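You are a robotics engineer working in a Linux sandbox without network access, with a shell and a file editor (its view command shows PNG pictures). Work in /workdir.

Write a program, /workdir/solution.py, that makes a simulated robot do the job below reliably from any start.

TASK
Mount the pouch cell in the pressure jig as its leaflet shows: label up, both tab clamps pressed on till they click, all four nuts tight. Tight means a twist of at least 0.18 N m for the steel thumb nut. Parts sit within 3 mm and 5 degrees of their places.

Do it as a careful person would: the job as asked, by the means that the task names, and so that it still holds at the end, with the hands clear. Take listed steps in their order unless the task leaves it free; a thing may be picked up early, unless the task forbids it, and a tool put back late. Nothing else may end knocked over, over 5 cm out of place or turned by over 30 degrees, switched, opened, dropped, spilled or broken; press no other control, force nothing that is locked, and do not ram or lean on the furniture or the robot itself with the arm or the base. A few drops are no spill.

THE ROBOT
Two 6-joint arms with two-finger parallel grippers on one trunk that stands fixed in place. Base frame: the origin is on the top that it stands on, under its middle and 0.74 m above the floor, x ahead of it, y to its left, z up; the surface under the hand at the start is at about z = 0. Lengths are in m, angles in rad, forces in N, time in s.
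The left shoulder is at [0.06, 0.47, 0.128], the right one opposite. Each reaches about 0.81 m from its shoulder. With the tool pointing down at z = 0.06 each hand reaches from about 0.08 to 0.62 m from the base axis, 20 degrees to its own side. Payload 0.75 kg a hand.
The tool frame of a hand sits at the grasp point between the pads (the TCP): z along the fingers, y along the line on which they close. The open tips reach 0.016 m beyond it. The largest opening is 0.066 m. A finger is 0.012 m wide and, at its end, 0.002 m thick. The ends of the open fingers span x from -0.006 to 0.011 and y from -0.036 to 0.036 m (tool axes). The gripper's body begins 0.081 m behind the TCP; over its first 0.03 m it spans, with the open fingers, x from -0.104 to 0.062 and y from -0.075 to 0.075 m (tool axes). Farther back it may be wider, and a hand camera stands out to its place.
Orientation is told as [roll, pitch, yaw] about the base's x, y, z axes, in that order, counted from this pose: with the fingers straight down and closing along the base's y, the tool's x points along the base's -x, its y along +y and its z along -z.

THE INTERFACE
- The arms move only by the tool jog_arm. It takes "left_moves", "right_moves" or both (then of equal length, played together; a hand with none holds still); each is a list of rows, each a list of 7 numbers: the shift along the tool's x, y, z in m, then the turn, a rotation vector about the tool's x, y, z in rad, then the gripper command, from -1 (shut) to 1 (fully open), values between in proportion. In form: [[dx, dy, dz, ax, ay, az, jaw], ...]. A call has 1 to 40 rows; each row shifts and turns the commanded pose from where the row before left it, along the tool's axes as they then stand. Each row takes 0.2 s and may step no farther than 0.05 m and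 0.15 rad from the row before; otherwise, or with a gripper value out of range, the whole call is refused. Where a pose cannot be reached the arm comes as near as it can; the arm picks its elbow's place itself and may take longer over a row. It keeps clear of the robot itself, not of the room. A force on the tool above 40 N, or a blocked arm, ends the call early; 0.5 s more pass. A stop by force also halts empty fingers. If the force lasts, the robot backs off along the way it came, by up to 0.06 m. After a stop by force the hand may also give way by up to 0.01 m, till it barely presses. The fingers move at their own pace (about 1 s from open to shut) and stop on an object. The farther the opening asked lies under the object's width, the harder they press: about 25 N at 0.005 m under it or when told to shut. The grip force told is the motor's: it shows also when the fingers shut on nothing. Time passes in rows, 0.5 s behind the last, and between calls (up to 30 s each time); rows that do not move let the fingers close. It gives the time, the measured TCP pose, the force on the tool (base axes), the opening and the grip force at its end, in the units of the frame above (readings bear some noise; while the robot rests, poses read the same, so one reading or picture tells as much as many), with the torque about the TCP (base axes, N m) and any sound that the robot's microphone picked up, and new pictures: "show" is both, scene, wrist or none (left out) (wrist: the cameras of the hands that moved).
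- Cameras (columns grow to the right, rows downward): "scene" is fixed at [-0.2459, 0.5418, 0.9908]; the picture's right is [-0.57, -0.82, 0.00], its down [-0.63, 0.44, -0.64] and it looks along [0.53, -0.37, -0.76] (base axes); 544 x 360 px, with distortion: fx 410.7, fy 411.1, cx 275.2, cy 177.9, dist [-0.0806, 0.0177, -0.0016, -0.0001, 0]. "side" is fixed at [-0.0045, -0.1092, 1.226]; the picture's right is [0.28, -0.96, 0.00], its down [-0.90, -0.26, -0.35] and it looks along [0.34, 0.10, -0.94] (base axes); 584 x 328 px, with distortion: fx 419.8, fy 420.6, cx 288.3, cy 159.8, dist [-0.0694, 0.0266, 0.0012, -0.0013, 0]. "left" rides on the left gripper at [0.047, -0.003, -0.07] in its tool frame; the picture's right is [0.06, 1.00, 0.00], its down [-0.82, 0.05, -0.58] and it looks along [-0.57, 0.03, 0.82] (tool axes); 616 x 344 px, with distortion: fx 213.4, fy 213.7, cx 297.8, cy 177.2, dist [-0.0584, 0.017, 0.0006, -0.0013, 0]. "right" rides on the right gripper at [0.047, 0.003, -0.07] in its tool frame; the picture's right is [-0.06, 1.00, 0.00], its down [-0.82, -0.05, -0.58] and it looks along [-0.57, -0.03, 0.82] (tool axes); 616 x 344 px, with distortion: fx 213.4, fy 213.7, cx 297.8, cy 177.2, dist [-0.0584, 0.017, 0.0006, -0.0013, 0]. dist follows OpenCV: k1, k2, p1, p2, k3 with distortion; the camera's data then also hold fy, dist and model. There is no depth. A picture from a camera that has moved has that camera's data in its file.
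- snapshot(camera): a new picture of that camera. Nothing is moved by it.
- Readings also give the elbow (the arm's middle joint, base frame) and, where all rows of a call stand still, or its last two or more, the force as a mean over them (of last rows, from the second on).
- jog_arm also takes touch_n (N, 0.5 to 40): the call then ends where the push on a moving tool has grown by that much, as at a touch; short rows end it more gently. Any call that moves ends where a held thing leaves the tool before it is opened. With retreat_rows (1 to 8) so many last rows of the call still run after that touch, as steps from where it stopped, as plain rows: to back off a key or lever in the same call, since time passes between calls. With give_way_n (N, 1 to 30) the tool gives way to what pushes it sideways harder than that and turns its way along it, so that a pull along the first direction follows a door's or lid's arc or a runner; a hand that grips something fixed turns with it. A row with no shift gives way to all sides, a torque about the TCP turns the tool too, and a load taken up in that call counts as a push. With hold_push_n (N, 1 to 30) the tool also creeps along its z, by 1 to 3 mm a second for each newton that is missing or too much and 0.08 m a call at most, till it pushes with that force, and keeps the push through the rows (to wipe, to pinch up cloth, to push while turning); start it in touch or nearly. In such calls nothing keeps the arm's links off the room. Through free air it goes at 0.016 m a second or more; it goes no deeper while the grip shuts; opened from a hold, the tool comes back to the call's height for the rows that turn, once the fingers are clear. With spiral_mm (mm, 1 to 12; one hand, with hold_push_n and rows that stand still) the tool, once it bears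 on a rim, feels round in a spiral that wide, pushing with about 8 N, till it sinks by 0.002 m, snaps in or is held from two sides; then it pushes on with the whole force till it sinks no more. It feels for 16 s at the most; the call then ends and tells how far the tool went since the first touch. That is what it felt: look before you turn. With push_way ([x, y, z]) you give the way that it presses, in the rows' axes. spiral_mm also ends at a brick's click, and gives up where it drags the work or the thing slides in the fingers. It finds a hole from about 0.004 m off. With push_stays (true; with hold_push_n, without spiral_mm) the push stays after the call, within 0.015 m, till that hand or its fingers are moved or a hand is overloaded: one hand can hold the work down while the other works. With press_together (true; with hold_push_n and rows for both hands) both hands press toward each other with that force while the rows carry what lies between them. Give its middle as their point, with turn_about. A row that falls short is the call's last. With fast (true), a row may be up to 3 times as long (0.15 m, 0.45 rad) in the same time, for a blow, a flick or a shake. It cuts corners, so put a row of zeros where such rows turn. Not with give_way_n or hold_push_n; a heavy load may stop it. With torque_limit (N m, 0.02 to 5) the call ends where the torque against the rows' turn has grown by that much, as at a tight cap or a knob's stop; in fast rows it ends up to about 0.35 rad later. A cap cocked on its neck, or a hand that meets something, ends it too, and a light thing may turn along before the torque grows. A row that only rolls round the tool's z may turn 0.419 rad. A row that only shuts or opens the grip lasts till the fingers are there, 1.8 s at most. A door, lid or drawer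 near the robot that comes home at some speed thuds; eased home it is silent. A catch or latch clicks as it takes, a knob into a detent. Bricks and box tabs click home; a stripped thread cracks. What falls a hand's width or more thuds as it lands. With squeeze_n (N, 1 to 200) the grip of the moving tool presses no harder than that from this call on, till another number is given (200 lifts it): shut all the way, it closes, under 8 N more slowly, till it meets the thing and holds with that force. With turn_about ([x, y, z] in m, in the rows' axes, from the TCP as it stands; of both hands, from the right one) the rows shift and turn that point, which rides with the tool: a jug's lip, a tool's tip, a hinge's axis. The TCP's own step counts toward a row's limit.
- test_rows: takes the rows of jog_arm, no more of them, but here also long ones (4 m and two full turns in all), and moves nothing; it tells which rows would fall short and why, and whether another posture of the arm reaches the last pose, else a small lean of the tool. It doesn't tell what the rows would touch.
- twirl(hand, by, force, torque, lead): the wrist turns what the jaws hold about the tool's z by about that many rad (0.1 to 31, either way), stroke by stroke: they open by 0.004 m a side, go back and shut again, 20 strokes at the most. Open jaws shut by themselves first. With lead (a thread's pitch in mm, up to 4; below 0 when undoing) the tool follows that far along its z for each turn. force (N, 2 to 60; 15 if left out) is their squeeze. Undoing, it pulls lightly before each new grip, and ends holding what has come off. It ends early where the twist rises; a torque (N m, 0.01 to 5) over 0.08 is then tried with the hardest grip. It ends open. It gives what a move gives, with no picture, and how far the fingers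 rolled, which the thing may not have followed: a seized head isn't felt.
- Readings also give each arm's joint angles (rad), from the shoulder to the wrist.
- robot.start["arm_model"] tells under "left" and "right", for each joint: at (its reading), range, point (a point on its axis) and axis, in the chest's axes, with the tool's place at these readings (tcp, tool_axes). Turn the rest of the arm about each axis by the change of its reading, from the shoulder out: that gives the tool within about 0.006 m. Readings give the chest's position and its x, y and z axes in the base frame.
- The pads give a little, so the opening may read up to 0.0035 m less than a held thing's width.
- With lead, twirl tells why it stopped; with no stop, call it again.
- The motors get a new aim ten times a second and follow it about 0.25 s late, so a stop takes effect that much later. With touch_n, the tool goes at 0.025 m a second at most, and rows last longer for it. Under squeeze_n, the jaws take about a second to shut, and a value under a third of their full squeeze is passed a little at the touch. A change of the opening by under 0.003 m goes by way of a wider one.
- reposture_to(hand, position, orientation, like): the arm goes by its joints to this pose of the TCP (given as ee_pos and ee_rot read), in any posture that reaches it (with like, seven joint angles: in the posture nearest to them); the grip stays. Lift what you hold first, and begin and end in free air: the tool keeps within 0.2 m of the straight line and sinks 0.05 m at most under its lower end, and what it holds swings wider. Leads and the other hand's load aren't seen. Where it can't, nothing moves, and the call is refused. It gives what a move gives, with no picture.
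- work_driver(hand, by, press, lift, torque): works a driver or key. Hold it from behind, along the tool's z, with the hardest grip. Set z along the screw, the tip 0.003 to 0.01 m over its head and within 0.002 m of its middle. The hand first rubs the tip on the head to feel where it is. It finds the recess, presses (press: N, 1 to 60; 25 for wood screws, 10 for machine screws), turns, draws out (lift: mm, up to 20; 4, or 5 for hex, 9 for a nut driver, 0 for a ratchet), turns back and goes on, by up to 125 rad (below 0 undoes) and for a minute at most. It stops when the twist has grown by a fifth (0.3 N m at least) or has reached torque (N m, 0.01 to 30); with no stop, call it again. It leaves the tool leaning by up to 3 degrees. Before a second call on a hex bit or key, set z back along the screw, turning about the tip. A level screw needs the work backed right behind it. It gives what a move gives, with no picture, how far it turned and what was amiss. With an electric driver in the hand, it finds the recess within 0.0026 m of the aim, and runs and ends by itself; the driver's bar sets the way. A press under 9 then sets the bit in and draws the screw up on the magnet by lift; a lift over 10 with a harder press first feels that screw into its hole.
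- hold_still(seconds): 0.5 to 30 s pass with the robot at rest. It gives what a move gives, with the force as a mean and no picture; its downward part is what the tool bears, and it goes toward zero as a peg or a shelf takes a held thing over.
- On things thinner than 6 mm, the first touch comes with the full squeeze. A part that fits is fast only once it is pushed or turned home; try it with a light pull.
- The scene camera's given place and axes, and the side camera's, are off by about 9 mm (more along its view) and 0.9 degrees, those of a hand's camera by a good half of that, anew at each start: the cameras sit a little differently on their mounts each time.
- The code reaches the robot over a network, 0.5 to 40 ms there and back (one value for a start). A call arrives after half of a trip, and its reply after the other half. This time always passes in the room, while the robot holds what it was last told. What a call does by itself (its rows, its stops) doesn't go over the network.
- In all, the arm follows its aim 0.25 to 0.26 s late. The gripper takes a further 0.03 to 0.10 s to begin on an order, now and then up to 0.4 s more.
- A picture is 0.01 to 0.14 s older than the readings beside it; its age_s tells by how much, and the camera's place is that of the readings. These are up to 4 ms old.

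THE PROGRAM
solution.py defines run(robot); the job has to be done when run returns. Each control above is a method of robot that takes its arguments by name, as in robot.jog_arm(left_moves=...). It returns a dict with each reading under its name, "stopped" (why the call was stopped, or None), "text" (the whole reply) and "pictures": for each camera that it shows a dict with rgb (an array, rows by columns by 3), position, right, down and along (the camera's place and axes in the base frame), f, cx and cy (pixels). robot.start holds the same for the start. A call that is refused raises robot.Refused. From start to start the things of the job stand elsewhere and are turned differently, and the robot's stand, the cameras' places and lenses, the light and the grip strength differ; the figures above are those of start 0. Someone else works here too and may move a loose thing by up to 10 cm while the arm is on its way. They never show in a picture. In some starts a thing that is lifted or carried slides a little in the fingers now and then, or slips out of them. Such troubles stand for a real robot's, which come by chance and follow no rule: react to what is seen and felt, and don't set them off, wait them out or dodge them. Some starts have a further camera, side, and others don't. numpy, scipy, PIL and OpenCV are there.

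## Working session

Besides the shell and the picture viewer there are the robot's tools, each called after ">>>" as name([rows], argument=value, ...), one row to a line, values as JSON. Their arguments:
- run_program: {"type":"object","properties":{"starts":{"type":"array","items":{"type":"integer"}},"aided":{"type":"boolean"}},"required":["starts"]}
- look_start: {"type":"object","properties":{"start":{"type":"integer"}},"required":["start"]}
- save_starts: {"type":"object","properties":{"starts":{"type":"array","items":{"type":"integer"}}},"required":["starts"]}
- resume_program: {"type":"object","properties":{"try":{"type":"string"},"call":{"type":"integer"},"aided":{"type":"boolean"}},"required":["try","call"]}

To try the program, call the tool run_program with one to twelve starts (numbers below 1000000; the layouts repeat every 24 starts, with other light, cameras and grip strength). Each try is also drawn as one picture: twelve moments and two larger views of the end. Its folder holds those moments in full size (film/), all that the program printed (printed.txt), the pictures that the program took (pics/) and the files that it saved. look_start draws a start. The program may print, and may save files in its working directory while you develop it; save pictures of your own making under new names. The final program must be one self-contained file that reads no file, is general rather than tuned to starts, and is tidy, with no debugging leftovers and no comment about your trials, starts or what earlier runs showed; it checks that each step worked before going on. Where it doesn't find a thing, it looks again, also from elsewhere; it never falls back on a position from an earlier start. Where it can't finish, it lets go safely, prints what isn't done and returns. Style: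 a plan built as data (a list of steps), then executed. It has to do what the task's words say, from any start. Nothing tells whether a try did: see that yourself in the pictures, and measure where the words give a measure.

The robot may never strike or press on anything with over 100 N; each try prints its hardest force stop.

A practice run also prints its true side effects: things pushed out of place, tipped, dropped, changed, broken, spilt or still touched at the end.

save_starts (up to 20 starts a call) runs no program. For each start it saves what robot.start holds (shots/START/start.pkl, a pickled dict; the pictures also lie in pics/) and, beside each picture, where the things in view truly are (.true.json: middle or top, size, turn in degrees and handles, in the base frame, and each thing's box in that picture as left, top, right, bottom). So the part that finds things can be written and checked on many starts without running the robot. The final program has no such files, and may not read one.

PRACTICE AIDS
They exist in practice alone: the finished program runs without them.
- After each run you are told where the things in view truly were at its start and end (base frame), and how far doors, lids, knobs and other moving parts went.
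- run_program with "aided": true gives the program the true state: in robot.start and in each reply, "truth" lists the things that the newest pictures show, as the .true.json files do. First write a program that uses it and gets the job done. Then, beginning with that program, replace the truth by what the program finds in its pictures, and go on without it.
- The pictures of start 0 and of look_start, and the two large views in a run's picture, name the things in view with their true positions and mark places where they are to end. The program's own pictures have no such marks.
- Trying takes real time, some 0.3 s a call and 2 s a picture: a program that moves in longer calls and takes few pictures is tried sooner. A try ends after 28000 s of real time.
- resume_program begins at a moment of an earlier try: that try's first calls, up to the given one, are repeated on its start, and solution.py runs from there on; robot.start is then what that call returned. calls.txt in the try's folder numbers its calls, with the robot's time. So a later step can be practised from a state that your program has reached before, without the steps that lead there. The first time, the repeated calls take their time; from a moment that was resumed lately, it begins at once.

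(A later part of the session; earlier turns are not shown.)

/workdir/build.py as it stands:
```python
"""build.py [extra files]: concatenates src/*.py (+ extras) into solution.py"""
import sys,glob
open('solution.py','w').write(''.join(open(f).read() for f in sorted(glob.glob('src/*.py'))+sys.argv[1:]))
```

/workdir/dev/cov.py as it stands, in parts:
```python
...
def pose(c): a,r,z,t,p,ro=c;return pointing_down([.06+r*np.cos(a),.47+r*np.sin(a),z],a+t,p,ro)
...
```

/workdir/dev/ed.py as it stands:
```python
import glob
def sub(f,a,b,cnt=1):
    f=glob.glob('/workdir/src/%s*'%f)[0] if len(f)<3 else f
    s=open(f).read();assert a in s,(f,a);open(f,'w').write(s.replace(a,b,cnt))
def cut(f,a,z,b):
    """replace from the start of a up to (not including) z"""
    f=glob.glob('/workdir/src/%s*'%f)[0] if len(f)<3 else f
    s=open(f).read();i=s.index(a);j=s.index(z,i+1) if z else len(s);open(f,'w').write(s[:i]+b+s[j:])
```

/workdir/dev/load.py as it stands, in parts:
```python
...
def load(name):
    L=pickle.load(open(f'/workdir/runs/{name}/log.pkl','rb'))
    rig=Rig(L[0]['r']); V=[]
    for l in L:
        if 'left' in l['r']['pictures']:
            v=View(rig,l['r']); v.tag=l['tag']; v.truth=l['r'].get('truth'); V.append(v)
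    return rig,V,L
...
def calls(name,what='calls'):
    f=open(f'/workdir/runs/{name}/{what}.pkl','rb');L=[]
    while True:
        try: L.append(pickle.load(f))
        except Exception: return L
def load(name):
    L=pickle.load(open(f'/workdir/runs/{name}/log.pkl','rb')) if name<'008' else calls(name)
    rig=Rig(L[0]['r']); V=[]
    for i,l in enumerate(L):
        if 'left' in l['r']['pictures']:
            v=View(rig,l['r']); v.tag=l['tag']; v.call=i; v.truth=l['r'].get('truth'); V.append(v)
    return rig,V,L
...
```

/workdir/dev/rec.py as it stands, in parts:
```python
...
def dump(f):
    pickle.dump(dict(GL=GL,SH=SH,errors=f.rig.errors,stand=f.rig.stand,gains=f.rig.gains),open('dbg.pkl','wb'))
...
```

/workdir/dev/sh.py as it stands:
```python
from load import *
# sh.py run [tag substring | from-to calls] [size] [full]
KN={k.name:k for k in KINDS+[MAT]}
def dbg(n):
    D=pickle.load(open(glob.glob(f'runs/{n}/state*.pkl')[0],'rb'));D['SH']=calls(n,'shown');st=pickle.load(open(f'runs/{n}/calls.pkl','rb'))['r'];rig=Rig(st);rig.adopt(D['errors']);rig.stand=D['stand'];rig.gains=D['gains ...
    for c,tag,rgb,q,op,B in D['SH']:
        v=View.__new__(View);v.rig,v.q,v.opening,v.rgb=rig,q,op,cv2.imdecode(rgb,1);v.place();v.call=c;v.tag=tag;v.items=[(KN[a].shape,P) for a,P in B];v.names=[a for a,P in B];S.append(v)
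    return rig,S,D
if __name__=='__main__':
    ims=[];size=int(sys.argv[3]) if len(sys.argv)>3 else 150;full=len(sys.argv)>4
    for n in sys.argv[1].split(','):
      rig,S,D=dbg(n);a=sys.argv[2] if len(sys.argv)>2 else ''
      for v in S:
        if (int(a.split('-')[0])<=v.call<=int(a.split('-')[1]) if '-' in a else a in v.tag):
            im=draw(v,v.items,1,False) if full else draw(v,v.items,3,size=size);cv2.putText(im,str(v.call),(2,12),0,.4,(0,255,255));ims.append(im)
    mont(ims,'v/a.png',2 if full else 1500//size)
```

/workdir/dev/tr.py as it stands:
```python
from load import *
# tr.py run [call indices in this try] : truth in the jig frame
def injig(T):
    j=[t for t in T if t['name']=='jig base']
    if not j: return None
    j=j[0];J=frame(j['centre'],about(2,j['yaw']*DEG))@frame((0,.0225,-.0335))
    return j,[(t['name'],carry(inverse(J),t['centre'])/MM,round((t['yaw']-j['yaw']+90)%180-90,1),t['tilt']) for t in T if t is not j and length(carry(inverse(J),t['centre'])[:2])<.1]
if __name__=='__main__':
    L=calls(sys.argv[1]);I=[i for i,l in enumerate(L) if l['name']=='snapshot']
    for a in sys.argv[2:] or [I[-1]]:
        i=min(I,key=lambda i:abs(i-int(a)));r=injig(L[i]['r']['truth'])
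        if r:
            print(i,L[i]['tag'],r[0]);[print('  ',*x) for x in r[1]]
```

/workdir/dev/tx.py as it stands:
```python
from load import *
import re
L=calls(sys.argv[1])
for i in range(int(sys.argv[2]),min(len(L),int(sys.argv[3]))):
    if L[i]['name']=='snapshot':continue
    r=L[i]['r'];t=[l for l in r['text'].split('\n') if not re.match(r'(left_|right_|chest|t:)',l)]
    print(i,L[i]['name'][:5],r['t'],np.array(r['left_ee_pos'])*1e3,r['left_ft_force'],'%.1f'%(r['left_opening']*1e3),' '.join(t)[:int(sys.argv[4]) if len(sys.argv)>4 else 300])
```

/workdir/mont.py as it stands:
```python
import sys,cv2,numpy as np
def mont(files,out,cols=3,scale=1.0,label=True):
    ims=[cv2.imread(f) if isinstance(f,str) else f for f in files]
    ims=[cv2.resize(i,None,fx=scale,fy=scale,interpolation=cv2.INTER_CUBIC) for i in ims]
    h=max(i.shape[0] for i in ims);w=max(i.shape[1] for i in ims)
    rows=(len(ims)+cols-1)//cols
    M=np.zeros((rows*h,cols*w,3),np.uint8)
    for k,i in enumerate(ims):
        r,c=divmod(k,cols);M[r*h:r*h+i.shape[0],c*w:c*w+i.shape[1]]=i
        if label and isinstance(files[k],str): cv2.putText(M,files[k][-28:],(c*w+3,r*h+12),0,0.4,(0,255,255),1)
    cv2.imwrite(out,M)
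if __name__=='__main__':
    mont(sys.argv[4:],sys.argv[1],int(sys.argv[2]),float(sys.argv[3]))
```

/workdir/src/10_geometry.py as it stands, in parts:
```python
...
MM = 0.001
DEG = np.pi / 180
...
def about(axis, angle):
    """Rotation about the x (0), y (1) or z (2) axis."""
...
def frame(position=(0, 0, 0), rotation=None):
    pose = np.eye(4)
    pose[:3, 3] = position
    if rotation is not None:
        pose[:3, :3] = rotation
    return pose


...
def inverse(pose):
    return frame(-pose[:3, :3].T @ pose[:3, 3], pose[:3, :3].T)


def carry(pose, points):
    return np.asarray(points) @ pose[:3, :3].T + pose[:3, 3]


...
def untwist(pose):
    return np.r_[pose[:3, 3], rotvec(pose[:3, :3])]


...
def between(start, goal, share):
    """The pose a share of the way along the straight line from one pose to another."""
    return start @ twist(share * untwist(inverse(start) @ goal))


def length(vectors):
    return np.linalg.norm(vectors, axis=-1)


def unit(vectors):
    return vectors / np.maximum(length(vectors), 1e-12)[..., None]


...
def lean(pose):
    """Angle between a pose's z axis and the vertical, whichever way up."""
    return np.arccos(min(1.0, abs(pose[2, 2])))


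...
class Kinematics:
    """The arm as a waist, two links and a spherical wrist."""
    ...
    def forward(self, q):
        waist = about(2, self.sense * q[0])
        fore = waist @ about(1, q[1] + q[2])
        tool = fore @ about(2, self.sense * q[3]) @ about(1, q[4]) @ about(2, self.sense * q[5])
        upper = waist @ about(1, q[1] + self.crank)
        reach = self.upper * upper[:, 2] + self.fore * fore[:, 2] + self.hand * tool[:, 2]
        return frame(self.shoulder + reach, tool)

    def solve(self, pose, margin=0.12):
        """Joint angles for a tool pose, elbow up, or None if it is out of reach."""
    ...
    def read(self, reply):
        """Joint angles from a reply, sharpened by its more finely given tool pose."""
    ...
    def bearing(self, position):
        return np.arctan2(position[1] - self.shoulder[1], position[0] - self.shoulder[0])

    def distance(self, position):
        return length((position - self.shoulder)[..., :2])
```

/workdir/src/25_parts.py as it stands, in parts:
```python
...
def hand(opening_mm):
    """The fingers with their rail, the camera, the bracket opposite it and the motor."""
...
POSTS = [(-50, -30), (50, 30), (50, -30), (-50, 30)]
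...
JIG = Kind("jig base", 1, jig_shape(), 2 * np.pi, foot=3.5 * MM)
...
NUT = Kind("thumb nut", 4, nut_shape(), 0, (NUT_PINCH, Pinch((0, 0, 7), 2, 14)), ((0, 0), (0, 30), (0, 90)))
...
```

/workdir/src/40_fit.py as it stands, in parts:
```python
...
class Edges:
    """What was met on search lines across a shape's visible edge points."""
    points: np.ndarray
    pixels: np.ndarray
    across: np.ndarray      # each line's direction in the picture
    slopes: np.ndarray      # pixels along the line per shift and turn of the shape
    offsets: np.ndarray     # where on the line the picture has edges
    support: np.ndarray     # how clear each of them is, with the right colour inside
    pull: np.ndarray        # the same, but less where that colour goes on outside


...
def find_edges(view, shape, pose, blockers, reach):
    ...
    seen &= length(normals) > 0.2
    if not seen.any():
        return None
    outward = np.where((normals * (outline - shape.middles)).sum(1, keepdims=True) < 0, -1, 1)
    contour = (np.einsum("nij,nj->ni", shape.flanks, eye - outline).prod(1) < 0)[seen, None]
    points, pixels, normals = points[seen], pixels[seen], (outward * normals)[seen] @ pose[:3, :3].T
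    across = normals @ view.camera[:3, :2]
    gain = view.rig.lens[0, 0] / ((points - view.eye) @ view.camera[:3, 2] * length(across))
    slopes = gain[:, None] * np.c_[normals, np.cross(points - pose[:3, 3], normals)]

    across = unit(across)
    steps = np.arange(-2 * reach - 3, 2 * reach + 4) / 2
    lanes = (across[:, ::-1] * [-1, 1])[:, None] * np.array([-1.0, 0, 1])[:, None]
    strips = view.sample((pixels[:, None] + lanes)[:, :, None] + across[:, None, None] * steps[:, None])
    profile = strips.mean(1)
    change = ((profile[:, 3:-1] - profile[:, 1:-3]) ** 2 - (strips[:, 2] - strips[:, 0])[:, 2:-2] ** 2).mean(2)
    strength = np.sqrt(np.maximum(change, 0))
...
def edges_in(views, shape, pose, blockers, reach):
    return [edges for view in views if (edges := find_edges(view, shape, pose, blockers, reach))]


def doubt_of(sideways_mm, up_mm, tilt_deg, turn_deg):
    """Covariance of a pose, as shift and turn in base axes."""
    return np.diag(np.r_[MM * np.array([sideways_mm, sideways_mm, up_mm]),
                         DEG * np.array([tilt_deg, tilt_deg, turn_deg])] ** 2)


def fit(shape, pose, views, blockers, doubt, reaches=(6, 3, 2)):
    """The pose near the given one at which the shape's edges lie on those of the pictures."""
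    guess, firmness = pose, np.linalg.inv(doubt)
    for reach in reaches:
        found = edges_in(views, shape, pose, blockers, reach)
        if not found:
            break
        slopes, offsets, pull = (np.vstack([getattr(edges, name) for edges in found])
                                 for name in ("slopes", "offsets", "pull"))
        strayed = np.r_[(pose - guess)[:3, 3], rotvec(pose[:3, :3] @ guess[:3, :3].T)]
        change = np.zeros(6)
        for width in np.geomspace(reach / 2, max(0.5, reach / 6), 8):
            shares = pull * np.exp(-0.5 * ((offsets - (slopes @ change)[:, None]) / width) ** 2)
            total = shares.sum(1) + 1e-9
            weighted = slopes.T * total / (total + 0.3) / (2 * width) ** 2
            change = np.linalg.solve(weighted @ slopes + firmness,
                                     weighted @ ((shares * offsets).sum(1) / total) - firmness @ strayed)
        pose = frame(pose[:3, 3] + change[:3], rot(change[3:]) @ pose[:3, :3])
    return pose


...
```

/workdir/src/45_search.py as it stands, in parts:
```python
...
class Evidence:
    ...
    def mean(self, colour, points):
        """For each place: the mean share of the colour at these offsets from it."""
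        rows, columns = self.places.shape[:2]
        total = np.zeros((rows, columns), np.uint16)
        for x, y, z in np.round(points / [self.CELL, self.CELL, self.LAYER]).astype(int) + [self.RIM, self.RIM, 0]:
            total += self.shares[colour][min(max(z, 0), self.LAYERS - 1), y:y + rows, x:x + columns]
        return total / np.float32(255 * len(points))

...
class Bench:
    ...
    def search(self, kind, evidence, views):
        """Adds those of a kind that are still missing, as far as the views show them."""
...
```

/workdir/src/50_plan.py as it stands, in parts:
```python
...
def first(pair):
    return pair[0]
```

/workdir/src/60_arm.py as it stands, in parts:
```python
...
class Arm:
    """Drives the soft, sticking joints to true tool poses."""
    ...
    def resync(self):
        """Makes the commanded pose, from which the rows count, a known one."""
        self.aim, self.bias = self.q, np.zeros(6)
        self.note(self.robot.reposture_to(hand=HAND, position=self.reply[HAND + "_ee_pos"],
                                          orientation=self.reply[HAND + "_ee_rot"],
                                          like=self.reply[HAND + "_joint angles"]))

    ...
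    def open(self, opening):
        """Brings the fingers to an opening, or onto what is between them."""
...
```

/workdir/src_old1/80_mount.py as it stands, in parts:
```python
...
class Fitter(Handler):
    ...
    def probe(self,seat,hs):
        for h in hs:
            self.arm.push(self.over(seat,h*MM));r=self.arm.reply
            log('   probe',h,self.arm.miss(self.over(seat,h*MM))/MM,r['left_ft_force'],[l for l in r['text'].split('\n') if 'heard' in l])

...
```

```bash
cd /workdir && python dev/tr.py 025_start12 775 782 | cut -c1-200; python dev/tr.py 025_start3 792 799| cut -c1-200 | grep 'nut\|top\|jig'; python dev/tx.py 025_start12 773 779 200;python dev/tx.py 025_start3 790 796 200; python dev/sh.py 025_start12 772-788 150 full
```

```text
775 screw on nut 4 {'name': 'jig base', 'centre': [0.346, 0.229, 0.056], 'size': [0.13, 0.135, 0.099], 'yaw': 8.0, 'tilt': 0, 'foot_top_z': [0.006, 0.105]}
   silicone pad [ 0.1 -0.3 21.5] -1.0 0
   silicone pad [-0.  -1.3  3.5] 0.0 0
   pouch cell [  0.6 -18.5  12.5] -1.0 0
   pressure plate [ 0.1 -0.3 38.5] 0.0 0
   black top plate [ 1.1 -0.4 78.5] 0.0 0
   blue spring [-49.6 -30.7  48.5] -53.0 0
   blue spring [ 49.4 -30.4  47.5] 6.0 1
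   blue spring [-49.2  29.9  48.5] -70.0 0
   blue spring [50.7 29.  47.5] 84.0 0
   black tab clamp [-16.6 -68.6  18.5] -1.0 0
   red tab clamp [ 15.7 -69.1  18.5] 0.0 0
   steel thumb nut [-49.2  29.9  78.5] -49.0 0
   steel thumb nut [50.7 29.  77.5] -41.0 0
   steel thumb nut [-50.5 -29.5  78.5] 64.0 0
   steel thumb nut [ 50.4 -30.6  79.5] 0.0 0
782 screw on nut 4 {'name': 'jig base', 'centre': [0.355, 0.227, 0.056], 'size': [0.13, 0.135, 0.099], 'yaw': 3.0, 'tilt': 0, 'foot_top_z': [0.006, 0.105]}
   silicone pad [ 0.2  0.5 21.5] 0.0 0
   silicone pad [ 0.2 -0.5  3.5] 0.0 0
   pouch cell [  0.2 -18.5  12.5] 0.0 0
   pressure plate [ 0.2 -0.5 38.5] 0.0 0
   black top plate [ 0.2 -0.5 77.5] 0.0 0
   blue spring [-49.5 -30.9  48.5] -51.0 0
   blue spring [ 49.7 -30.1  48.5] 6.0 0
   blue spring [-49.4  29.2  47.5] -69.0 0
   blue spring [49.8 30.  47.5] 84.0 0
   black tab clamp [-15.4 -68.8  18.5] 0.0 0
   red tab clamp [ 16.6 -68.4  18.5] 0.0 0
   steel thumb nut [-50.3  30.2  77.5] 63.0 0
   steel thumb nut [49.8 30.  77.5] -3.0 0
   steel thumb nut [-49.5 -29.9  78.5] 65.0 0
   steel thumb nut [ 50.7 -30.2  79.5] 0.0 0
792 screw on nut 4 {'name': 'jig base', 'centre': [0.285, 0.204, 0.056], 'size': [0.13, 0.135, 0.099], 'yaw': 177.0, 'tilt': 0, 'foot_top_z': [0.006, 0.105]}
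   black top plate [-1.2  0.5 77.5] 0.0 0
   steel thumb nut [49.3 30.2 78.5] -56.0 0
   steel thumb nut [ 49.5 -29.9  78.5] 11.0 0
   steel thumb nut [-50.7 -30.2  77.5] -51.0 0
   steel thumb nut [-50.8  29.9  77.5] 46.0 0
799 screw on nut 4 {'name': 'jig base', 'centre': [0.282, 0.203, 0.056], 'size': [0.13, 0.135, 0.099], 'yaw': 174.0, 'tilt': 0, 'foot_top_z': [0.006, 0.105]}
   black top plate [-0.4  0.6 77.5] 0.0 1
   steel thumb nut [49.7 31.  78.5] -56.0 0
   steel thumb nut [ 50.  -29.3  78.5] 11.0 0
   steel thumb nut [-49.5 -29.7  77.5] -51.0 0
   steel thumb nut [-49.7  29.6  77.5] 22.0 0
773 jog_a 1217.0 [290.5 275.5 109.7] [-0.6, 1.7, -0.3] 25.3 left joints allow a turn about the tool's z of: [0.175, -5.76]
774 jog_a 1221.1 [290.6 276.6 110. ] [-0.1, -0.2, -2.0] 37.1 left joints allow a turn about the tool's z of: [5.76, -0.175]
776 jog_a 1226.0 [281.1 277.5 108. ] [0.6, 0.0, 0.7] 20.0 left joints allow a turn about the tool's z of: [0.349, -5.76] stopped in row 19 (left hand): the held thing left the tool; the commanded pose is now the measured one
777 jog_a 1227.2 [279.9 276.6 107.8] [0.1, -0.8, 2.3] 27.8 left joints allow a turn about the tool's z of: [0.349, -5.76]
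778 jog_a 1229.3 [281.9 275.5 161.9] [-0.2, -0.3, -1.9] 27.9 left joints allow a turn about the tool's z of: [0.349, -5.76]
790 jog_a 1270.8 [332.1 148.4 110.1] [3.2, -5.3, 1.8] 25.1 left joints allow a turn about the tool's z of: [0.175, -5.76]
791 jog_a 1274.9 [333.1 149.6 109.3] [0.0, 0.8, -2.7] 36.9 left joints allow a turn about the tool's z of: [5.76, -0.175]
793 jog_a 1279.6 [339.8 145.8 113.3] [1.1, -0.6, -0.7] 20.9 left joints allow a turn about the tool's z of: [0.698, -5.236] stopped in row 18 (left hand): the held thing left the tool; the commanded pose is now the measured one
794 jog_a 1280.8 [339.5 146.  113.4] [-4.1, 5.9, -1.1] 28.8 left joints allow a turn about the tool's z of: [0.698, -5.236]
795 jog_a 1282.7 [339.9 143.7 165.2] [2.7, -3.0, -1.1] 28.8 left joints allow a turn about the tool's z of: [0.698, -5.236]
```

```bash
cd /workdir && cp -r src src_old2 && cat > dev/e1.py <<'EOF'
from ed import *
sub('40',"slopes = gain[:, None] * np.c_[normals, np.cross(points - pose[:3, 3], normals)]","slopes = gain[:, None] * normals")
sub('40',"# pixels along the line per shift and turn of the shape","# pixels along the line per shift of the point")
sub('40','''def fit(shape, pose, views, blockers, doubt, reaches=(6, 3, 2)):
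    """The pose near the given one at which the shape's edges lie on those of the pictures."""
''','''def fit(shape, pose, views, blockers, doubt, reaches=(6, 3, 2), riders=()):
    """The pose near the given one at which the shape's edges lie on those of the pictures.

    Riders are further shapes, each with its pose on the first.
    """
''')
sub('40','''        found = edges_in(views, shape, pose, blockers, reach)
        if not found:
            break
        slopes, offsets, pull = (np.vstack([getattr(edges, name) for edges in found])
                                 for name in ("slopes", "offsets", "pull"))
''','''        parts = [(shape, pose)] + [(rider, pose @ seat) for rider, seat in riders]
        found = [edges for i, part in enumerate(parts)
                 for edges in edges_in(views, *part, [*blockers, *parts[:i], *parts[i + 1:]], reach)]
        if not found:
            break
        points, slopes, offsets, pull = (np.vstack([getattr(edges, name) for edges in found])
                                         for name in ("points", "slopes", "offsets", "pull"))
        slopes = np.c_[slopes, np.cross(points - pose[:3, 3], slopes)]
''')
EOF
python dev/e1.py && cat > dev/jf.py <<'EOF'
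from sh import *
for n in sys.argv[1].split(','):
    rig,S,D=dbg(n)
    sts=sorted((int(f.split('state')[1][:-4]),f) for f in glob.glob(f'runs/{n}/state*.pkl'))
    ST=[(c,pickle.load(open(f,'rb'))) for c,f in sts]
    J=[[P for a,P,sc,se in D['bodies'] if a=='jig base'][0] for c,D in ST]
    print(n);[print('  ',c,untwist(inverse(J[0])@j)*[1e3,1e3,1e3,57,57,57],'lean %.1f z %.1f'%(lean(j)/DEG,j[2,3]*1e3)) for (c,D),j in zip(ST,J)]
    ref=J[0];R={}
    for v in S:
        if 'screw' not in v.tag or v.names!=['thumb nut'] or not .034<v.opening<.04: continue
        nut=v.items[0][1]
        if nut[2,3]<.07: continue
        D=[D for c,D in ST if c<=v.call][-1]
        riders=[(KN[a].shape,se) for a,P,sc,se in D['bodies'][2:] if se is not None]
        post=min([MM*np.r_[p,80] for p in POSTS],key=lambda p:length(carry(ref,p)-nut[:3,3]))
        bl=[(s,ref@se) for s,se in riders]+[(NUT.shape,nut)]
        t0=time.time()
        for name,f in dict(none=lambda:ref,jig=lambda:fit(JIG.shape,ref,[v],bl,doubt_of(2,1,.5,1)),jigA=lambda:fit(JIG.shape,ref,[v],bl,doubt_of(2,.1,.05,1)),
            comp=lambda:fit(JIG.shape,ref,[v],bl[-1:],doubt_of(2,1,.5,1),riders=riders),compA=lambda:fit(JIG.shape,ref,[v],bl[-1:],doubt_of(2,.1,.05,1),riders=riders)).items():
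            t0=time.time();P=f();R.setdefault(name,[]).append(np.r_[(carry(inverse(P),nut[:3,3])-post)[:2]/MM,(carry(P,post)-carry(ref,post))[2]/MM,time.time()-t0,POSTS.index(tuple(np.round(post[:2]/MM)))])
    for k,a in R.items():
        a=np.array(a);print(' ',k,len(a),' | '.join(f'{a[a[:,4]==p,:3].mean(0)} {length(a[a[:,4]==p,:2]).max():.1f}' for p in range(4) if (a[:,4]==p).any()),'t %.2f'%a[:,3].mean())
EOF
python dev/jf.py 025_start2,025_start3,025_start12
```

```text
025_start2
   37 [0. 0. 0. 0. 0. 0.] lean 0.2 z 21.8
   64 [ 0.   0.  -0.1  0.1 -0.1 -0. ] lean 0.0 z 21.7
   91 [-0.2 -0.  -0.2 -0.  -0.1 -0. ] lean 0.1 z 21.6
   123 [ 0.1  0.  -0.1 -0.  -0.2  0. ] lean 0.1 z 21.8
   151 [ 0.2 -0.   0.3 -0.1 -0.1  0.2] lean 0.1 z 22.1
   180 [ 0.1 -0.1 -0.2 -0.  -0.1  0. ] lean 0.1 z 21.7
   273 [ 0.  -0.  -0.3  0.  -0.2  0.1] lean 0.0 z 21.5
   301 [ 0.2 -0.1  0.3 -0.  -0.3  0.1] lean 0.2 z 22.1
   330 [ 0.2  0.5 -0.6 -0.1 -0.2 -0.3] lean 0.1 z 21.2
   358 [-0.   0.2 -0.3  0.2 -0.1  0.2] lean 0.2 z 21.6
   385 [ 0.3  0.2 -0.3 -0.  -0.5  0.2] lean 0.3 z 21.5
   411 [ 0.2 -0.  -0.3 -0.1 -0.3  0.1] lean 0.2 z 21.6
   476 [ 0.4 -0.1  1.   0.7  0.4  0.2] lean 0.9 z 22.8
   516 [ 0.3  0.5  0.5  0.4 -0.9  0. ] lean 0.8 z 22.3
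   584 [ 0.1  0.2 -0.9 -0.6 -0.1  0.1] lean 0.6 z 20.9
  none 23 [0.2 0.2 0. ] 0.5 | [0.3 0.7 0. ] 1.0 | [0.1 0.3 0. ] 0.7 | [-0.5 -0.2  0. ] 0.8 t 0.00
  jig 23 [-0.3  0.6  0.3] 0.8 | [0.5 0.3 0.8] 0.8 | [-0.   0.  -0.4] 0.4 | [-0.5 -1.  -0.2] 1.4 t 0.02
  jigA 23 [-0.2  0.4  0. ] 0.5 | [0.3 0.1 0. ] 0.6 | [-0.1 -0.  -0. ] 0.4 | [-0.7 -0.5 -0. ] 1.0 t 0.02
  comp 23 [ 0.5  0.6 -0.1] 0.9 | [0.6 0.5 1. ] 1.0 | [0.1 0.1 0.6] 0.5 | [-0.2 -0.2 -0. ] 0.6 t 0.07
  compA 23 [ 0.3  0.7 -0. ] 0.9 | [0.9 0.3 0.1] 1.2 | [ 0.2 -0.1  0.2] 0.6 | [-0.2 -0.2 -0. ] 0.5 t 0.07
025_start3
   37 [0. 0. 0. 0. 0. 0.] lean 0.1 z 22.1
   62 [-0.  -0.  -0.2  0.2 -0.   0. ] lean 0.2 z 21.9
   88 [-0.2 -0.3 -0.5  0.1  0.   0. ] lean 0.1 z 21.5
   138 [-0.2 -0.1  0.   0.  -0.1  0.1] lean 0.0 z 22.1
   262 [-0.4  0.1  0.1  0.   0.1 -0. ] lean 0.2 z 22.1
   290 [-0.1 -0.2 -0.3  0.   0.  -0. ] lean 0.1 z 21.8
   319 [-0.  -0.2 -0.3 -0.   0.1  0.1] lean 0.2 z 21.8
   351 [-0.1 -0.1  0.1  0.1 -0.1  0. ] lean 0.1 z 22.2
   404 [-0.2 -0.3 -0.4 -0.   0.1  0.1] lean 0.2 z 21.7
   433 [-0.2  0.2  0.2  0.   0.2  0. ] lean 0.3 z 22.2
   484 [-0.3 -0.4 -0.3 -0.1  0.   0.1] lean 0.2 z 21.8
   513 [-0.4  0.  -0.4 -0.1  0.   0.2] lean 0.2 z 21.7
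   587 [-1.1  0.5  0.2  0.6 -0.3  0.4] lean 0.6 z 22.2
   648 [ 2.2 -0.9  0.2  0.1 -0.2 -1.7] lean 0.2 z 22.3
   718 [ 3.2 -1.8 -0.4  0.  -0.2 -2.7] lean 0.2 z 21.7
  none 27 [-1.   0.7  0. ] 1.7 | [ 1.2 -0.6  0. ] 3.4 | [ 1.8 -3.7  0. ] 4.3 | [4.6 1.  0. ] 4.8 t 0.00
  jig 27 [-0.1  0.9 -0.2] 1.1 | [-0.2  0.5  0.2] 0.8 | [ 1.1 -4.   0. ] 4.4 | [0.6 0.7 0. ] 1.2 t 0.02
  jigA 27 [-0.1  0.8 -0. ] 1.0 | [-0.3  0.5  0. ] 0.8 | [ 1.2 -3.9  0. ] 4.3 | [0.4 0.6 0. ] 1.0 t 0.02
  comp 27 [-0.2 -0.2  0.5] 0.4 | [ 0.2  0.4 -0.2] 0.5 | [ 0.2 -0.6 -0.7] 0.8 | [ 0.6  0.1 -1. ] 2.3 t 0.08
  compA 27 [-0.2 -0.2  0. ] 0.4 | [-0.4  0.6 -0.1] 0.8 | [-0.  -1.  -0.1] 1.1 | [ 0.9 -0.2 -0.1] 2.6 t 0.08
025_start12
   37 [0. 0. 0. 0. 0. 0.] lean 0.1 z 21.7
   104 [-0.1  0.1  0.  -0.  -0.  -0.1] lean 0.1 z 21.8
   152 [ 0.1  0.3  0.   0.1 -0.  -0.1] lean 0.1 z 21.7
   197 [ 0.   0.  -0.   0.1 -0.  -0.1] lean 0.1 z 21.7
   227 [ 0.2  0.   0.1  0.1 -0.  -0. ] lean 0.2 z 21.8
   289 [ 0.4  0.3 -0.   0.  -0.  -0.3] lean 0.1 z 21.7
   315 [ 0.5  0.3  0.   0.  -0.1 -0.2] lean 0.1 z 21.7
   342 [ 0.5  0.5 -0.   0.1 -0.  -0.2] lean 0.2 z 21.7
   394 [ 0.2  0.   0.1 -0.2  0.2 -0.2] lean 0.2 z 21.8
   443 [ 0.5  0.2 -0.2  0.   0.2 -0.2] lean 0.1 z 21.5
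   493 [ 0.8  0.3  0.4 -0.1 -0.1 -0.3] lean 0.2 z 22.1
   523 [ 0.9 -0.2 -0.1 -0.  -0.1 -0.2] lean 0.2 z 21.6
   593 [0.1 0.4 0.3 0.3 0.3 0. ] lean 0.4 z 22.0
   642 [ 0.6  0.8 -0.7 -0.3  1.  -0.2] lean 1.0 z 21.0
   684 [ 1.4  0.9  0.8 -0.4 -1.  -0. ] lean 1.1 z 22.6
  none 25 [0.2 0.4 0. ] 0.6 | [ 0.3 -0.1  0. ] 0.8 | [1.2 0.  0. ] 1.6 | [0.7 1.7 0. ] 2.4 t 0.00
  jig 25 [-0.2  0.1  0.3] 0.4 | [-0.7 -0.4 -0.2] 1.1 | [ 0.6 -0.8  0.8] 1.3 | [0.7 1.7 0. ] 2.4 t 0.02
  jigA 25 [-0.  -0.2  0. ] 0.4 | [-0.4  0.   0. ] 0.9 | [ 0.2 -0.4  0. ] 0.7 | [0.7 1.7 0. ] 2.4 t 0.02
  comp 25 [-0.2  0.6 -0.3] 0.9 | [-0.4  0.8  0.7] 1.4 | [ 0.4 -0.5 -0.4] 0.9 | [-0.3  0.4  0.1] 1.1 t 0.07
  compA 25 [-0.1  0.  -0. ] 0.3 | [-0.3  1.1  0.1] 1.7 | [ 0.3 -0.  -0.1] 0.5 | [-0.3  0.4  0. ] 1.1 t 0.07
```

```bash
cd /workdir && cat > dev/reach_probe.py <<'EOF'


def run(robot):
    import pickle
    arm=Arm(robot);arm.resync();K=arm.rig.kinematics
    rng=np.random.default_rng(int(abs(robot.start['left_ee_pos'][0])*1e5));out=[]
    while len(out)<330:
        if len(out)%3:
            b=rng.uniform(-1.7,0.4);p=K.shoulder*[1,1,0]+about(2,b)@[rng.uniform(.09,.2),0,rng.uniform(.02,.16)]
        else:
            b=rng.uniform(-0.6,1.7);p=about(2,b)@[rng.uniform(.06,.16),0,rng.uniform(.02,.16)]
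        R=about(2,K.bearing(p))@about(0,rng.normal()*.25)@about(1,np.pi-rng.uniform(-.8,.4))@about(2,rng.uniform(-3,3))
        goal=frame(p,R);top=frame(K.shoulder*[1,1,0]+about(2,K.bearing(p)+(.45 if len(out)%3==0 else 0))@[max(.28,K.distance(p)),0,p[2]+.02],about(2,.45 if len(out)%3==0 else 0)@R)
        qs=[K.solve(between(top,goal,s),.1) for s in np.linspace(0,1,28)]
        if any(q is None for q in qs): continue
        qs=list(np.linspace(arm.q,qs[0],12))+qs[1:]
        P=[K.forward(q) for q in qs]
        rows=[[*untwist(inverse(a)@b).round(9).tolist(),1.0] for a,b in zip(P,P[1:])]
        r=robot.test_rows(left_moves=rows)
        out.append((qs[1:],r['text']))
    pickle.dump((robot.start,out),open('probe.pkl','wb'))
EOF
python build.py dev/reach_probe.py; grep -h 'room at seat' runs/025*/log.txt | awk '{print $4}' | sort -n | head -12 | tr '\n' ' '
```

```text
-1.1 -0.9 -0.6 -0.2 0.0 0.4 0.5 0.6 0.6 0.6 0.9 1.0 
```

>>> run_program(starts=[0,1,2], aided=true)

```text
start 0: the program ran to its end; ended at 18 s after 331 calls; force stops 0; side effects: none; picture: runs/026_start0/film.png
truly, at the start (base frame, m): jig base middle [0.307, 0.212, 0.056], turned 14.0 degrees; silicone pad middle [0.108, 0.233, 0.004], turned -144.0 degrees; silicone pad middle [0.156, 0.364, 0.004], turned -3.0 degrees; pouch cell middle [0.4, 0.422, 0.011], turned -37.0 degrees; pressure plate middle [0.475, 0.28, 0.02], turned -90.0 degrees; black top plate middle [0.475, 0.12, 0.021], turned -90.0 degrees; blue spring middle [0.336, 0.089, 0.021], turned -14.0 degrees; blue spring middle [0.174, 0.188, 0.015], turned -28.0 degrees; blue spring middle [0.274, 0.09, 0.021], turned -112.0 degrees; blue spring middle [0.419, -0.055, 0.021], turned -92.0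 degrees; black tab clamp middle [0.535, 0.018, 0.016], turned 38.0 degrees; red tab clamp middle [0.299, 0.422, 0.016], turned -95.0 degrees; steel thumb nut middle [0.071, 0.107, 0.007], turned 79.0 degrees; steel thumb nut middle [0.134, 0.13, 0.007], turned 98.0 degrees; steel thumb nut middle [0.117, -0.058, 0.007], turned 43.0 degrees; steel thumb nut middle [0.505, -0.058, 0.013], turned 144.0 degrees
truly, at the end (base frame, m): jig base middle [0.307, 0.212, 0.056], turned 14.0 degrees; silicone pad middle [0.108, 0.233, 0.004], turned -144.0 degrees; silicone pad middle [0.156, 0.364, 0.004], turned -3.0 degrees; pouch cell middle [0.4, 0.422, 0.011], turned -37.0 degrees; pressure plate middle [0.475, 0.28, 0.02], turned -90.0 degrees; black top plate middle [0.475, 0.12, 0.021], turned -90.0 degrees; blue spring middle [0.336, 0.089, 0.021], turned -14.0 degrees; blue spring middle [0.174, 0.188, 0.015], turned -28.0 degrees; blue spring middle [0.274, 0.09, 0.021], turned -112.0 degrees; blue spring middle [0.419, -0.055, 0.021], turned -92.0 degrees; black tab clamp middle [0.535, 0.018, 0.016], turned 38.0 degrees; red tab clamp middle [0.299, 0.422, 0.016], turned -95.0 degrees; steel thumb nut middle [0.071, 0.107, 0.007], turned 79.0 degrees; steel thumb nut middle [0.134, 0.13, 0.007], turned 98.0 degrees; steel thumb nut middle [0.117, -0.058, 0.007], turned 43.0 degrees; steel thumb nut middle [0.505, -0.058, 0.013], turned 144.0 degrees

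start 1: the program ran to its end; ended at 7 s after 331 calls; force stops 0; side effects: none; picture: runs/026_start1/film.png
truly, at the start (base frame, m): jig base middle [0.231, 0.228, 0.056], turned -142.0 degrees; silicone pad middle [0.239, 0.37, 0.01], turned -90.0 degrees; silicone pad middle [0.25, 0.457, 0.01], turned -172.0 degrees; pouch cell middle [0.486, 0.359, 0.011], turned -71.0 degrees; pressure plate middle [0.442, 0.242, 0.02], turned 176.0 degrees; black top plate middle [0.475, 0.12, 0.021], turned -90.0 degrees; blue spring middle [0.258, -0.034, 0.021], turned -111.0 degrees; blue spring middle [0.165, -0.139, 0.015], turned 87.0 degrees; blue spring middle [0.437, -0.043, 0.021], turned -92.0 degrees; blue spring middle [0.221, -0.054, 0.021], turned 122.0 degrees; black tab clamp middle [0.335, 0.08, 0.016], turned -162.0 degrees; red tab clamp middle [0.343, 0.456, 0.016], turned 29.0 degrees; steel thumb nut middle [0.353, 0.357, 0.013], turned 97.0 degrees; steel thumb nut middle [0.398, 0.019, 0.013], turned -167.0 degrees; steel thumb nut middle [0.533, -0.062, 0.013], turned 95.0 degrees; steel thumb nut middle [0.386, 0.085, 0.013], turned -23.0 degrees
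truly, at the end (base frame, m): jig base middle [0.231, 0.228, 0.056], turned -142.0 degrees; silicone pad middle [0.239, 0.37, 0.01], turned -90.0 degrees; silicone pad middle [0.25, 0.457, 0.01], turned -172.0 degrees; pouch cell middle [0.486, 0.359, 0.011], turned -71.0 degrees; pressure plate middle [0.442, 0.242, 0.02], turned 176.0 degrees; black top plate middle [0.475, 0.12, 0.021], turned -90.0 degrees; blue spring middle [0.258, -0.034, 0.021], turned -111.0 degrees; blue spring middle [0.165, -0.139, 0.015], turned 87.0 degrees; blue spring middle [0.437, -0.043, 0.021], turned -92.0 degrees; blue spring middle [0.221, -0.054, 0.021], turned 122.0 degrees; black tab clamp middle [0.335, 0.08, 0.016], turned -162.0 degrees; red tab clamp middle [0.343, 0.456, 0.016], turned 29.0 degrees; steel thumb nut middle [0.353, 0.357, 0.013], turned 97.0 degrees; steel thumb nut middle [0.398, 0.019, 0.013], turned -167.0 degrees; steel thumb nut middle [0.533, -0.062, 0.013], turned 95.0 degrees; steel thumb nut middle [0.386, 0.085, 0.013], turned -23.0 degrees

start 2: the program ran to its end; ended at 16 s after 331 calls; force stops 0; side effects: none; picture: runs/026_start2/film.png
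truly, at the start (base frame, m): jig base middle [0.297, 0.21, 0.056], turned -90.0 degrees; silicone pad middle [0.124, 0.134, 0.004], turned -18.0 degrees; silicone pad middle [0.275, 0.469, 0.01], turned 69.0 degrees; pouch cell middle [0.41, 0.414, 0.011], turned 11.0 degrees; pressure plate middle [0.476, 0.237, 0.02], turned 73.0 degrees; black top plate middle [0.487, 0.099, 0.021], turned 2.0 degrees; blue spring middle [0.288, 0.366, 0.021], turned -23.0 degrees; blue spring middle [0.131, 0.309, 0.015], turned 138.0 degrees; blue spring middle [0.308, 0.301, 0.021], turned -171.0 degrees; blue spring middle [0.269, 0.107, 0.021], turned -144.0 degrees; black tab clamp middle [0.328, 0.081, 0.016], turned -124.0 degrees; red tab clamp middle [0.245, 0.305, 0.016], turned -62.0 degrees; steel thumb nut middle [0.164, 0.211, 0.007], turned 131.0 degrees; steel thumb nut middle [0.555, -0.072, 0.007], turned 141.0 degrees; steel thumb nut middle [0.205, 0.024, 0.011], turned 21.0 degrees; steel thumb nut middle [0.395, -0.026, 0.013], turned 77.0 degrees
truly, at the end (base frame, m): jig base middle [0.297, 0.21, 0.056], turned -90.0 degrees; silicone pad middle [0.124, 0.134, 0.004], turned -18.0 degrees; silicone pad middle [0.275, 0.469, 0.01], turned 69.0 degrees; pouch cell middle [0.41, 0.414, 0.011], turned 11.0 degrees; pressure plate middle [0.476, 0.237, 0.02], turned 73.0 degrees; black top plate middle [0.487, 0.099, 0.021], turned 2.0 degrees; blue spring middle [0.288, 0.366, 0.021], turned -23.0 degrees; blue spring middle [0.131, 0.309, 0.015], turned 138.0 degrees; blue spring middle [0.308, 0.301, 0.021], turned -171.0 degrees; blue spring middle [0.269, 0.107, 0.021], turned -144.0 degrees; black tab clamp middle [0.328, 0.081, 0.016], turned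 -124.0 degrees; red tab clamp middle [0.245, 0.305, 0.016], turned -62.0 degrees; steel thumb nut middle [0.164, 0.211, 0.007], turned 131.0 degrees; steel thumb nut middle [0.555, -0.072, 0.007], turned 141.0 degrees; steel thumb nut middle [0.205, 0.024, 0.011], turned 21.0 degrees; steel thumb nut middle [0.395, -0.026, 0.013], turned 77.0 degrees
```

```bash
cd /workdir && cat > dev/rp.py <<'EOF'
from load import *
import collections
O=[]
for s in (0,1,2):
    st,o=pickle.load(open(f'runs/026_start{s}/probe.pkl','rb'));O+=o
K=Kinematics(st)
c=collections.Counter(re.sub(r'[-\d.]+','#',t)[:160] for q,t in O)
for k,v in c.most_common(6): print(v,k)
print([t[:500] for q,t in O if 'body' in t][:2])
EOF
python dev/rp.py
```

```text
696 every row is in reach
40 left hand would fall short: row # (row #: the arm would meet the robot's body; short by # m and # rad; no clear posture reaches the last pose from here; it does
35 left hand would fall short: row #, #, #, # (row #: the arm would meet the robot's body; short by # m and # rad; no clear posture reaches the last pose from here
30 left hand would fall short: row #, #, #, #, #, # (row #: the arm would meet the robot's body; short by # m and # rad; no clear posture reaches the last pose fro
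25 left hand would fall short: row #, #, #, #, #, #, # (row #: the arm would meet the robot's body; short by # m and # rad; no clear posture reaches the last pose 
24 left hand would fall short: row #, #, #, #, # (row #: the arm would meet the robot's body; short by # m and # rad; no clear posture reaches the last pose from h
["left hand would fall short: row 37, 38 (row 37: the arm would meet the robot's body; short by 0.005 m and 0.017 rad; no clear posture reaches the last pose from here; it does with the tool turned by [-0.157, 0.192, 0.07] rad about the base axes)", "left hand would fall short: row 37, 38 (row 37: the arm would meet the robot's body; short by 0.008 m and 0.0 rad; no clear posture reaches the last pose from here)"]
```

```bash
cd /workdir && cat > dev/rp.py <<'EOF'
from load import *
O=[]
for s in (0,1,2):
    st,o=pickle.load(open(f'runs/026_start{s}/probe.pkl','rb'));O+=o
K=Kinematics(st);H=hand(66)
B=[]
for qs,t in O:
    m=re.search(r'\(row (\d+): the arm would meet',t)
    if m:
        i=int(m.group(1))-1
        if i>0: B.append((K.forward(qs[i]),1));B.append((K.forward(qs[i-1]),0))
    elif 'every' in t: B.append((K.forward(qs[-1]),0))
    else: print(t[:150])
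def feats(P,c): return np.array([length((carry(P,p.points)-c)[:,:2]).min() for p in H.pieces])/MM
if __name__=='__main__':
  for name,c in (('waist',K.shoulder),('pole',np.zeros(3))):
    S=[(feats(P,c),y,P) for P,y in B if length((P[:3,3]-c)[:2])<.225]
    print(name,len(S),sum(y for f,y,P in S))
    F=sorted([s for s in S if s[1]],key=lambda s:-s[0][2:].min())
    for f,y,P in F[:12]+F[12::12]:
        print(f.round(),'z %.0f lean %.0f'%(P[2,3]/MM,lean(P)/DEG),'dir in tool',(unit((c-P[:3,3])*[1,1,0])@P[:3,:3]))
EOF
python dev/rp.py
```

```text
waist 850 190
[113. 158. 140. 203. 149. 196. 172. 175. 223.] z 44 lean 47 dir in tool [-0.3 -0.7  0.7]
[114. 166. 138. 209. 145. 174. 202. 185. 219.] z 64 lean 45 dir in tool [ 0.2 -0.7  0.6]
[114. 164. 134. 207. 138. 191. 175. 177. 211.] z 56 lean 41 dir in tool [-0.2 -0.7  0.6]
[109. 149. 134. 196. 141. 190. 173. 181. 217.] z 38 lean 47 dir in tool [-0.4 -0.6  0.7]
[115. 160. 132. 199. 136. 159. 202. 171. 204.] z 28 lean 37 dir in tool [ 0.5 -0.6  0.6]
[112. 142. 136. 178. 148. 193. 136. 131. 205.] z 45 lean 43 dir in tool [-0.6 -0.4  0.7]
[155. 104. 201. 129. 134. 172. 184. 182. 204.] z 53 lean 41 dir in tool [0.2 0.7 0.6]
[113. 161. 129. 194. 135. 192. 146. 140. 200.] z 50 lean 39 dir in tool [-0.4 -0.7  0.6]
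[108. 152. 127. 188. 135. 145. 199. 162. 197.] z 52 lean 38 dir in tool [ 0.5 -0.6  0.6]
[106. 153. 127. 186. 137. 141. 198. 161. 197.] z 89 lean 40 dir in tool [ 0.5 -0.7  0.6]
[104. 150. 126. 195. 131. 163. 192. 175. 205.] z 25 lean 42 dir in tool [ 0.4 -0.7  0.7]
[109. 166. 126. 206. 126. 174. 175. 173. 191.] z 78 lean 35 dir in tool [-0.1 -0.8  0.5]
[100. 145. 125. 182. 136. 140. 195. 162. 198.] z 22 lean 42 dir in tool [ 0.5 -0.6  0.6]
[152. 112. 176. 115. 118. 183. 119. 109. 171.] z 34 lean 29 dir in tool [-0.6  0.6  0.5]
[104. 136. 109. 154. 114. 102. 178. 120. 147.] z 64 lean 23 dir in tool [ 0.8 -0.4  0.4]
[165. 103. 193. 105.  99. 162. 149. 144. 156.] z 64 lean 22 dir in tool [-0.2  0.9  0.4]
[115.  72. 161.  93.  99. 152. 136. 142. 174.] z 78 lean 43 dir in tool [-0.3  0.7  0.7]
[ 99. 173.  99. 189.  89. 166. 135. 125. 141.] z 71 lean 15 dir in tool [-0.4 -0.9  0.2]
[111. 204. 107. 201.  86. 165. 134. 111. 114.] z 38 lean 17 dir in tool [-0.1 -1.  -0.1]
[187. 108. 186.  99.  79. 128. 151. 106. 112.] z 51 lean 31 dir in tool [ 0.6  0.7 -0.2]
[211. 128. 201. 116.  90. 169. 126.  98.  77.] z 41 lean 21 dir in tool [-0.4  0.9 -0.4]
[177.  88. 184.  88.  73. 148. 124. 108. 113.] z 80 lean 12 dir in tool [-0.1  1.   0.1]
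[199. 112. 188. 100.  72. 144. 119.  90.  66.] z 60 lean 25 dir in tool [-0.1  0.9 -0.4]
[ 94. 112.  93. 114.  94.  62. 152.  82.  95.] z 51 lean 13 dir in tool [ 1.  -0.2  0.2]
[ 81. 155.  71. 149.  53.  86. 126.  57.  47.] z 86 lean 15 dir in tool [ 0.6 -0.7 -0.2]
[149.  58. 145.  51.  28.  91.  93.  56.  35.] z 101 lean 16 dir in tool [ 0.3  0.9 -0.2]
[123.  77. 123.  76.  74. 139.  33.  14.  72.] z 91 lean 3 dir in tool [-0.9  0.5 -0. ]
pole 434 104
[ 50.  86.  61. 109.  70.  57. 129.  75. 104.] z 35 lean 27 dir in tool [ 0.7 -0.5  0.5]
[ 72. 111.  56. 110.  37. 116.  32.  30.  64.] z 26 lean 43 dir in tool [-0.9 -0.3 -0.4]
[105.  35. 123.  36.  29. 105.  78.  73.  86.] z 28 lean 25 dir in tool [-0.6  0.8  0.2]
[ 23. 112.  22. 111.  26.  52.  93.  43.  73.] z 68 lean 41 dir in tool [ 0.1 -1.  -0.2]
[ 56. 134.  42. 119.  24.  57.  95.  19.  24.] z 26 lean 32 dir in tool [ 0.3 -0.8 -0.5]
[ 49. 139.  41. 135.  18.  80.  82.  45.  24.] z 34 lean 20 dir in tool [ 0.4 -0.9 -0.3]
[ 36. 103.  32. 101.  29.  44.  92.  18.  26.] z 35 lean 5 dir in tool [ 0.7 -0.7 -0.1]
[ 29.  98.  23. 100.  17.  49.  86.  27.  38.] z 52 lean 10 dir in tool [ 0.8 -0.7 -0. ]
[ 48. 122.  49. 123.  51. 119.  39.  17.  79.] z 26 lean 24 dir in tool [-0.5 -0.9  0. ]
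[133.  46. 131.  38.  17.  94.  68.  49.  43.] z 26 lean 23 dir in tool [-0.5  0.8 -0.3]
[ 54. 140.  41. 133.  17.  86.  68.  41.  35.] z 50 lean 32 dir in tool [-0.4 -0.8 -0.4]
[ 51. 135.  40. 131.  16.  94.  67.  48.  43.] z 26 lean 27 dir in tool [-0.5 -0.8 -0.3]
[ 95.  24. 117.  25.  16.  80.  68.  59.  72.] z 102 lean 27 dir in tool [0.2 1.  0.2]
[ 77.  92.  61.  91.  45. 115.  10.  11.  58.] z 61 lean 45 dir in tool [-0.9 -0.  -0.4]
[113. 117.  98. 110.  82. 137.   7.   6.  51.] z 74 lean 31 dir in tool [-0.9  0.  -0.4]
[104.  29.  91.  22.  18.  84.  17.   4.  13.] z 140 lean 29 dir in tool [-0.4  0.8 -0.4]
[ 84. 105.  83. 101.  81. 138.   5.   3.  70.] z 32 lean 17 dir in tool [-0.9 -0.4 -0. ]
[65. 72. 59. 59. 34.  2. 87.  7.  2.] z 67 lean 23 dir in tool [ 0.9 -0.2 -0.4]
[ 93.  96.  92.  94.  82. 139.   3.   1.  66.] z 35 lean 4 dir in tool [-1.  -0.1 -0. ]
[101.  29.  82.  10.   2.  72.  11.   1.   4.] z 94 lean 43 dir in tool [-0.3  0.8 -0.6]
```

```bash
cd /workdir && cat > dev/rp2.py <<'EOF'
from rp import *
from scipy.optimize import least_squares
for name,c in (('waist',K.shoulder),('pole',np.zeros(3))):
    S=[(P,y) for P,y in B if length((P[:3,3]-c)[:2])<.225]
    F=np.array([P for P,y in S if y]);G=np.array([P for P,y in S if not y])
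    def d(x,F):
        r=[]
        for s in (-1,1):
            for t in np.linspace(0,1,6):
                a=np.array([x[0],s*x[1],x[2]])*(1-t)+t*np.array([x[0],s*x[7],x[8]])
                p=F[:,:3,:3]@a+F[:,:3,3]/MM
                r.append(length(p-x[3:6])-x[6])
        return np.min(r,axis=0)
    x=least_squares(d,[0,45,0,*c[:2]/MM,30,100,45,-60],args=(F,),loss='soft_l1',f_scale=2).x
    print(name,x,'fail',np.percentile(d(x,F),[0,5,25,50,75,95,99,100]),'ok',np.percentile(d(x,G),[0,1,5,10,25]))
    tips=lambda F:np.min([length((F[:,:3,:3]@[0,s*.045,z]+F[:,:3,3]-c)[:,:2]) for s in(-1,1) for z in (-.07,-.03,.01)],axis=0)/MM
    for z0 in range(20,160,20):
        m=(F[:,2,3]/MM>=z0)&(F[:,2,3]/MM<z0+20)
        if m.any(): print('  z',z0,m.sum(),np.percentile(tips(F[m]),[0,50,90,100]))
for n,i in (('025_start0',None),('025_start9',None),('025_start3',None)):
    L=calls(n);I=[i for i,l in enumerate(L) if l['name']=='jog_arm' and 'out of reach' in l['r']['text']]
    for i in I[:1]:
        r=L[i]['r'];P=K.forward(K.read(r));print(n,i,P[:3,3]/MM,r['left_opening'],r['left_joint angles'],feats(P,K.shoulder),feats(P,np.zeros(3)),r['text'].split('\n')[-1][:330])
EOF
python dev/rp2.py
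```

```text
waist [ -1.4  27.3 -18.8  68.9 467.5  36.5 132.1  50.9 -65.5] fail [-20.8 -12.3  -4.9   0.2   4.2  11.   26.1  43.4] ok [-16.4 -10.5  -3.    0.5   7.4]
  z 20 43 [ 92.4 121.2 138.7 157.4]
  z 40 58 [ 97.  118.  133.  172.5]
  z 60 38 [ 70.1 113.  124.9 148.4]
  z 80 30 [ 72.6 101.9 115.6 130.9]
  z 100 19 [ 56.   82.2 100.1 132.3]
  z 120 2 [29.5 32.9 35.6 36.3]
pole [-18.6  -0.  -32.3   1.    7.7  97.   91.9   0.  -77.6] fail [-42.5 -22.9  -9.7  -0.1   9.2  22.   30.2  40.6] ok [-36.3 -24.4 -10.8  -6.5   4.9]
  z 20 29 [ 46.5  73.2 121.6 135.5]
  z 40 15 [ 44.1  67.4 123.5 136. ]
  z 60 22 [ 28.5  51.3 114.7 126.5]
  z 80 12 [ 38.1  83.7 119.8 122.3]
  z 100 9 [ 26.2  50.1  89.  108.8]
  z 120 8 [ 18.8  50.7  86.8 115.1]
  z 140 8 [ 12.3  75.6 102.3 110.8]
025_start0 44 [158.2 362.7  97.4] 0.066 [1.031, -0.469, 0.0, 2.498, -0.15, 1.34, -0.555] [101.1 163.3 100.5 168.3  98.4 109.5 171.2 108.9 131.7] [344.3 376.8 335.2 369.1 320.9 390.1 263.2 245.9 293.6] chest axes: [[1.0, 0.0, 0.0], [0.0, 1.0, 0.0], [0.0, 0.0, 1.0]]
025_start9 151 [205.4 413.4  76.8] 0.066 [0.358, -0.241, 0.0, 2.423, 0.01, 1.351, -1.693] [118.2 180.4 121.3 210.  115.4 174.9 166.1 160.2 171.6] [440.2 441.3 439.5 440.9 437.2 493.2 360.8 358.3 427.7] chest axes: [[1.0, 0.0, 0.0], [0.0, 1.0, 0.0], [0.0, 0.0, 1.0]]
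025_start3 597 [38.8 81.5 20.5] 0.043 [1.644, 0.29, 0.0, 1.918, -0.047, 0.909, -2.765] [348.5 378.8 346.3 377.6 339.3 409.1 277.6 268.2 338. ] [104.4  44.6 104.8  42.7  41.7  45.5 104.7  31.6  47. ] chest axes: [[1.0, 0.0, 0.0], [0.0, 1.0, 0.0], [0.0, 0.0, 1.0]]
```

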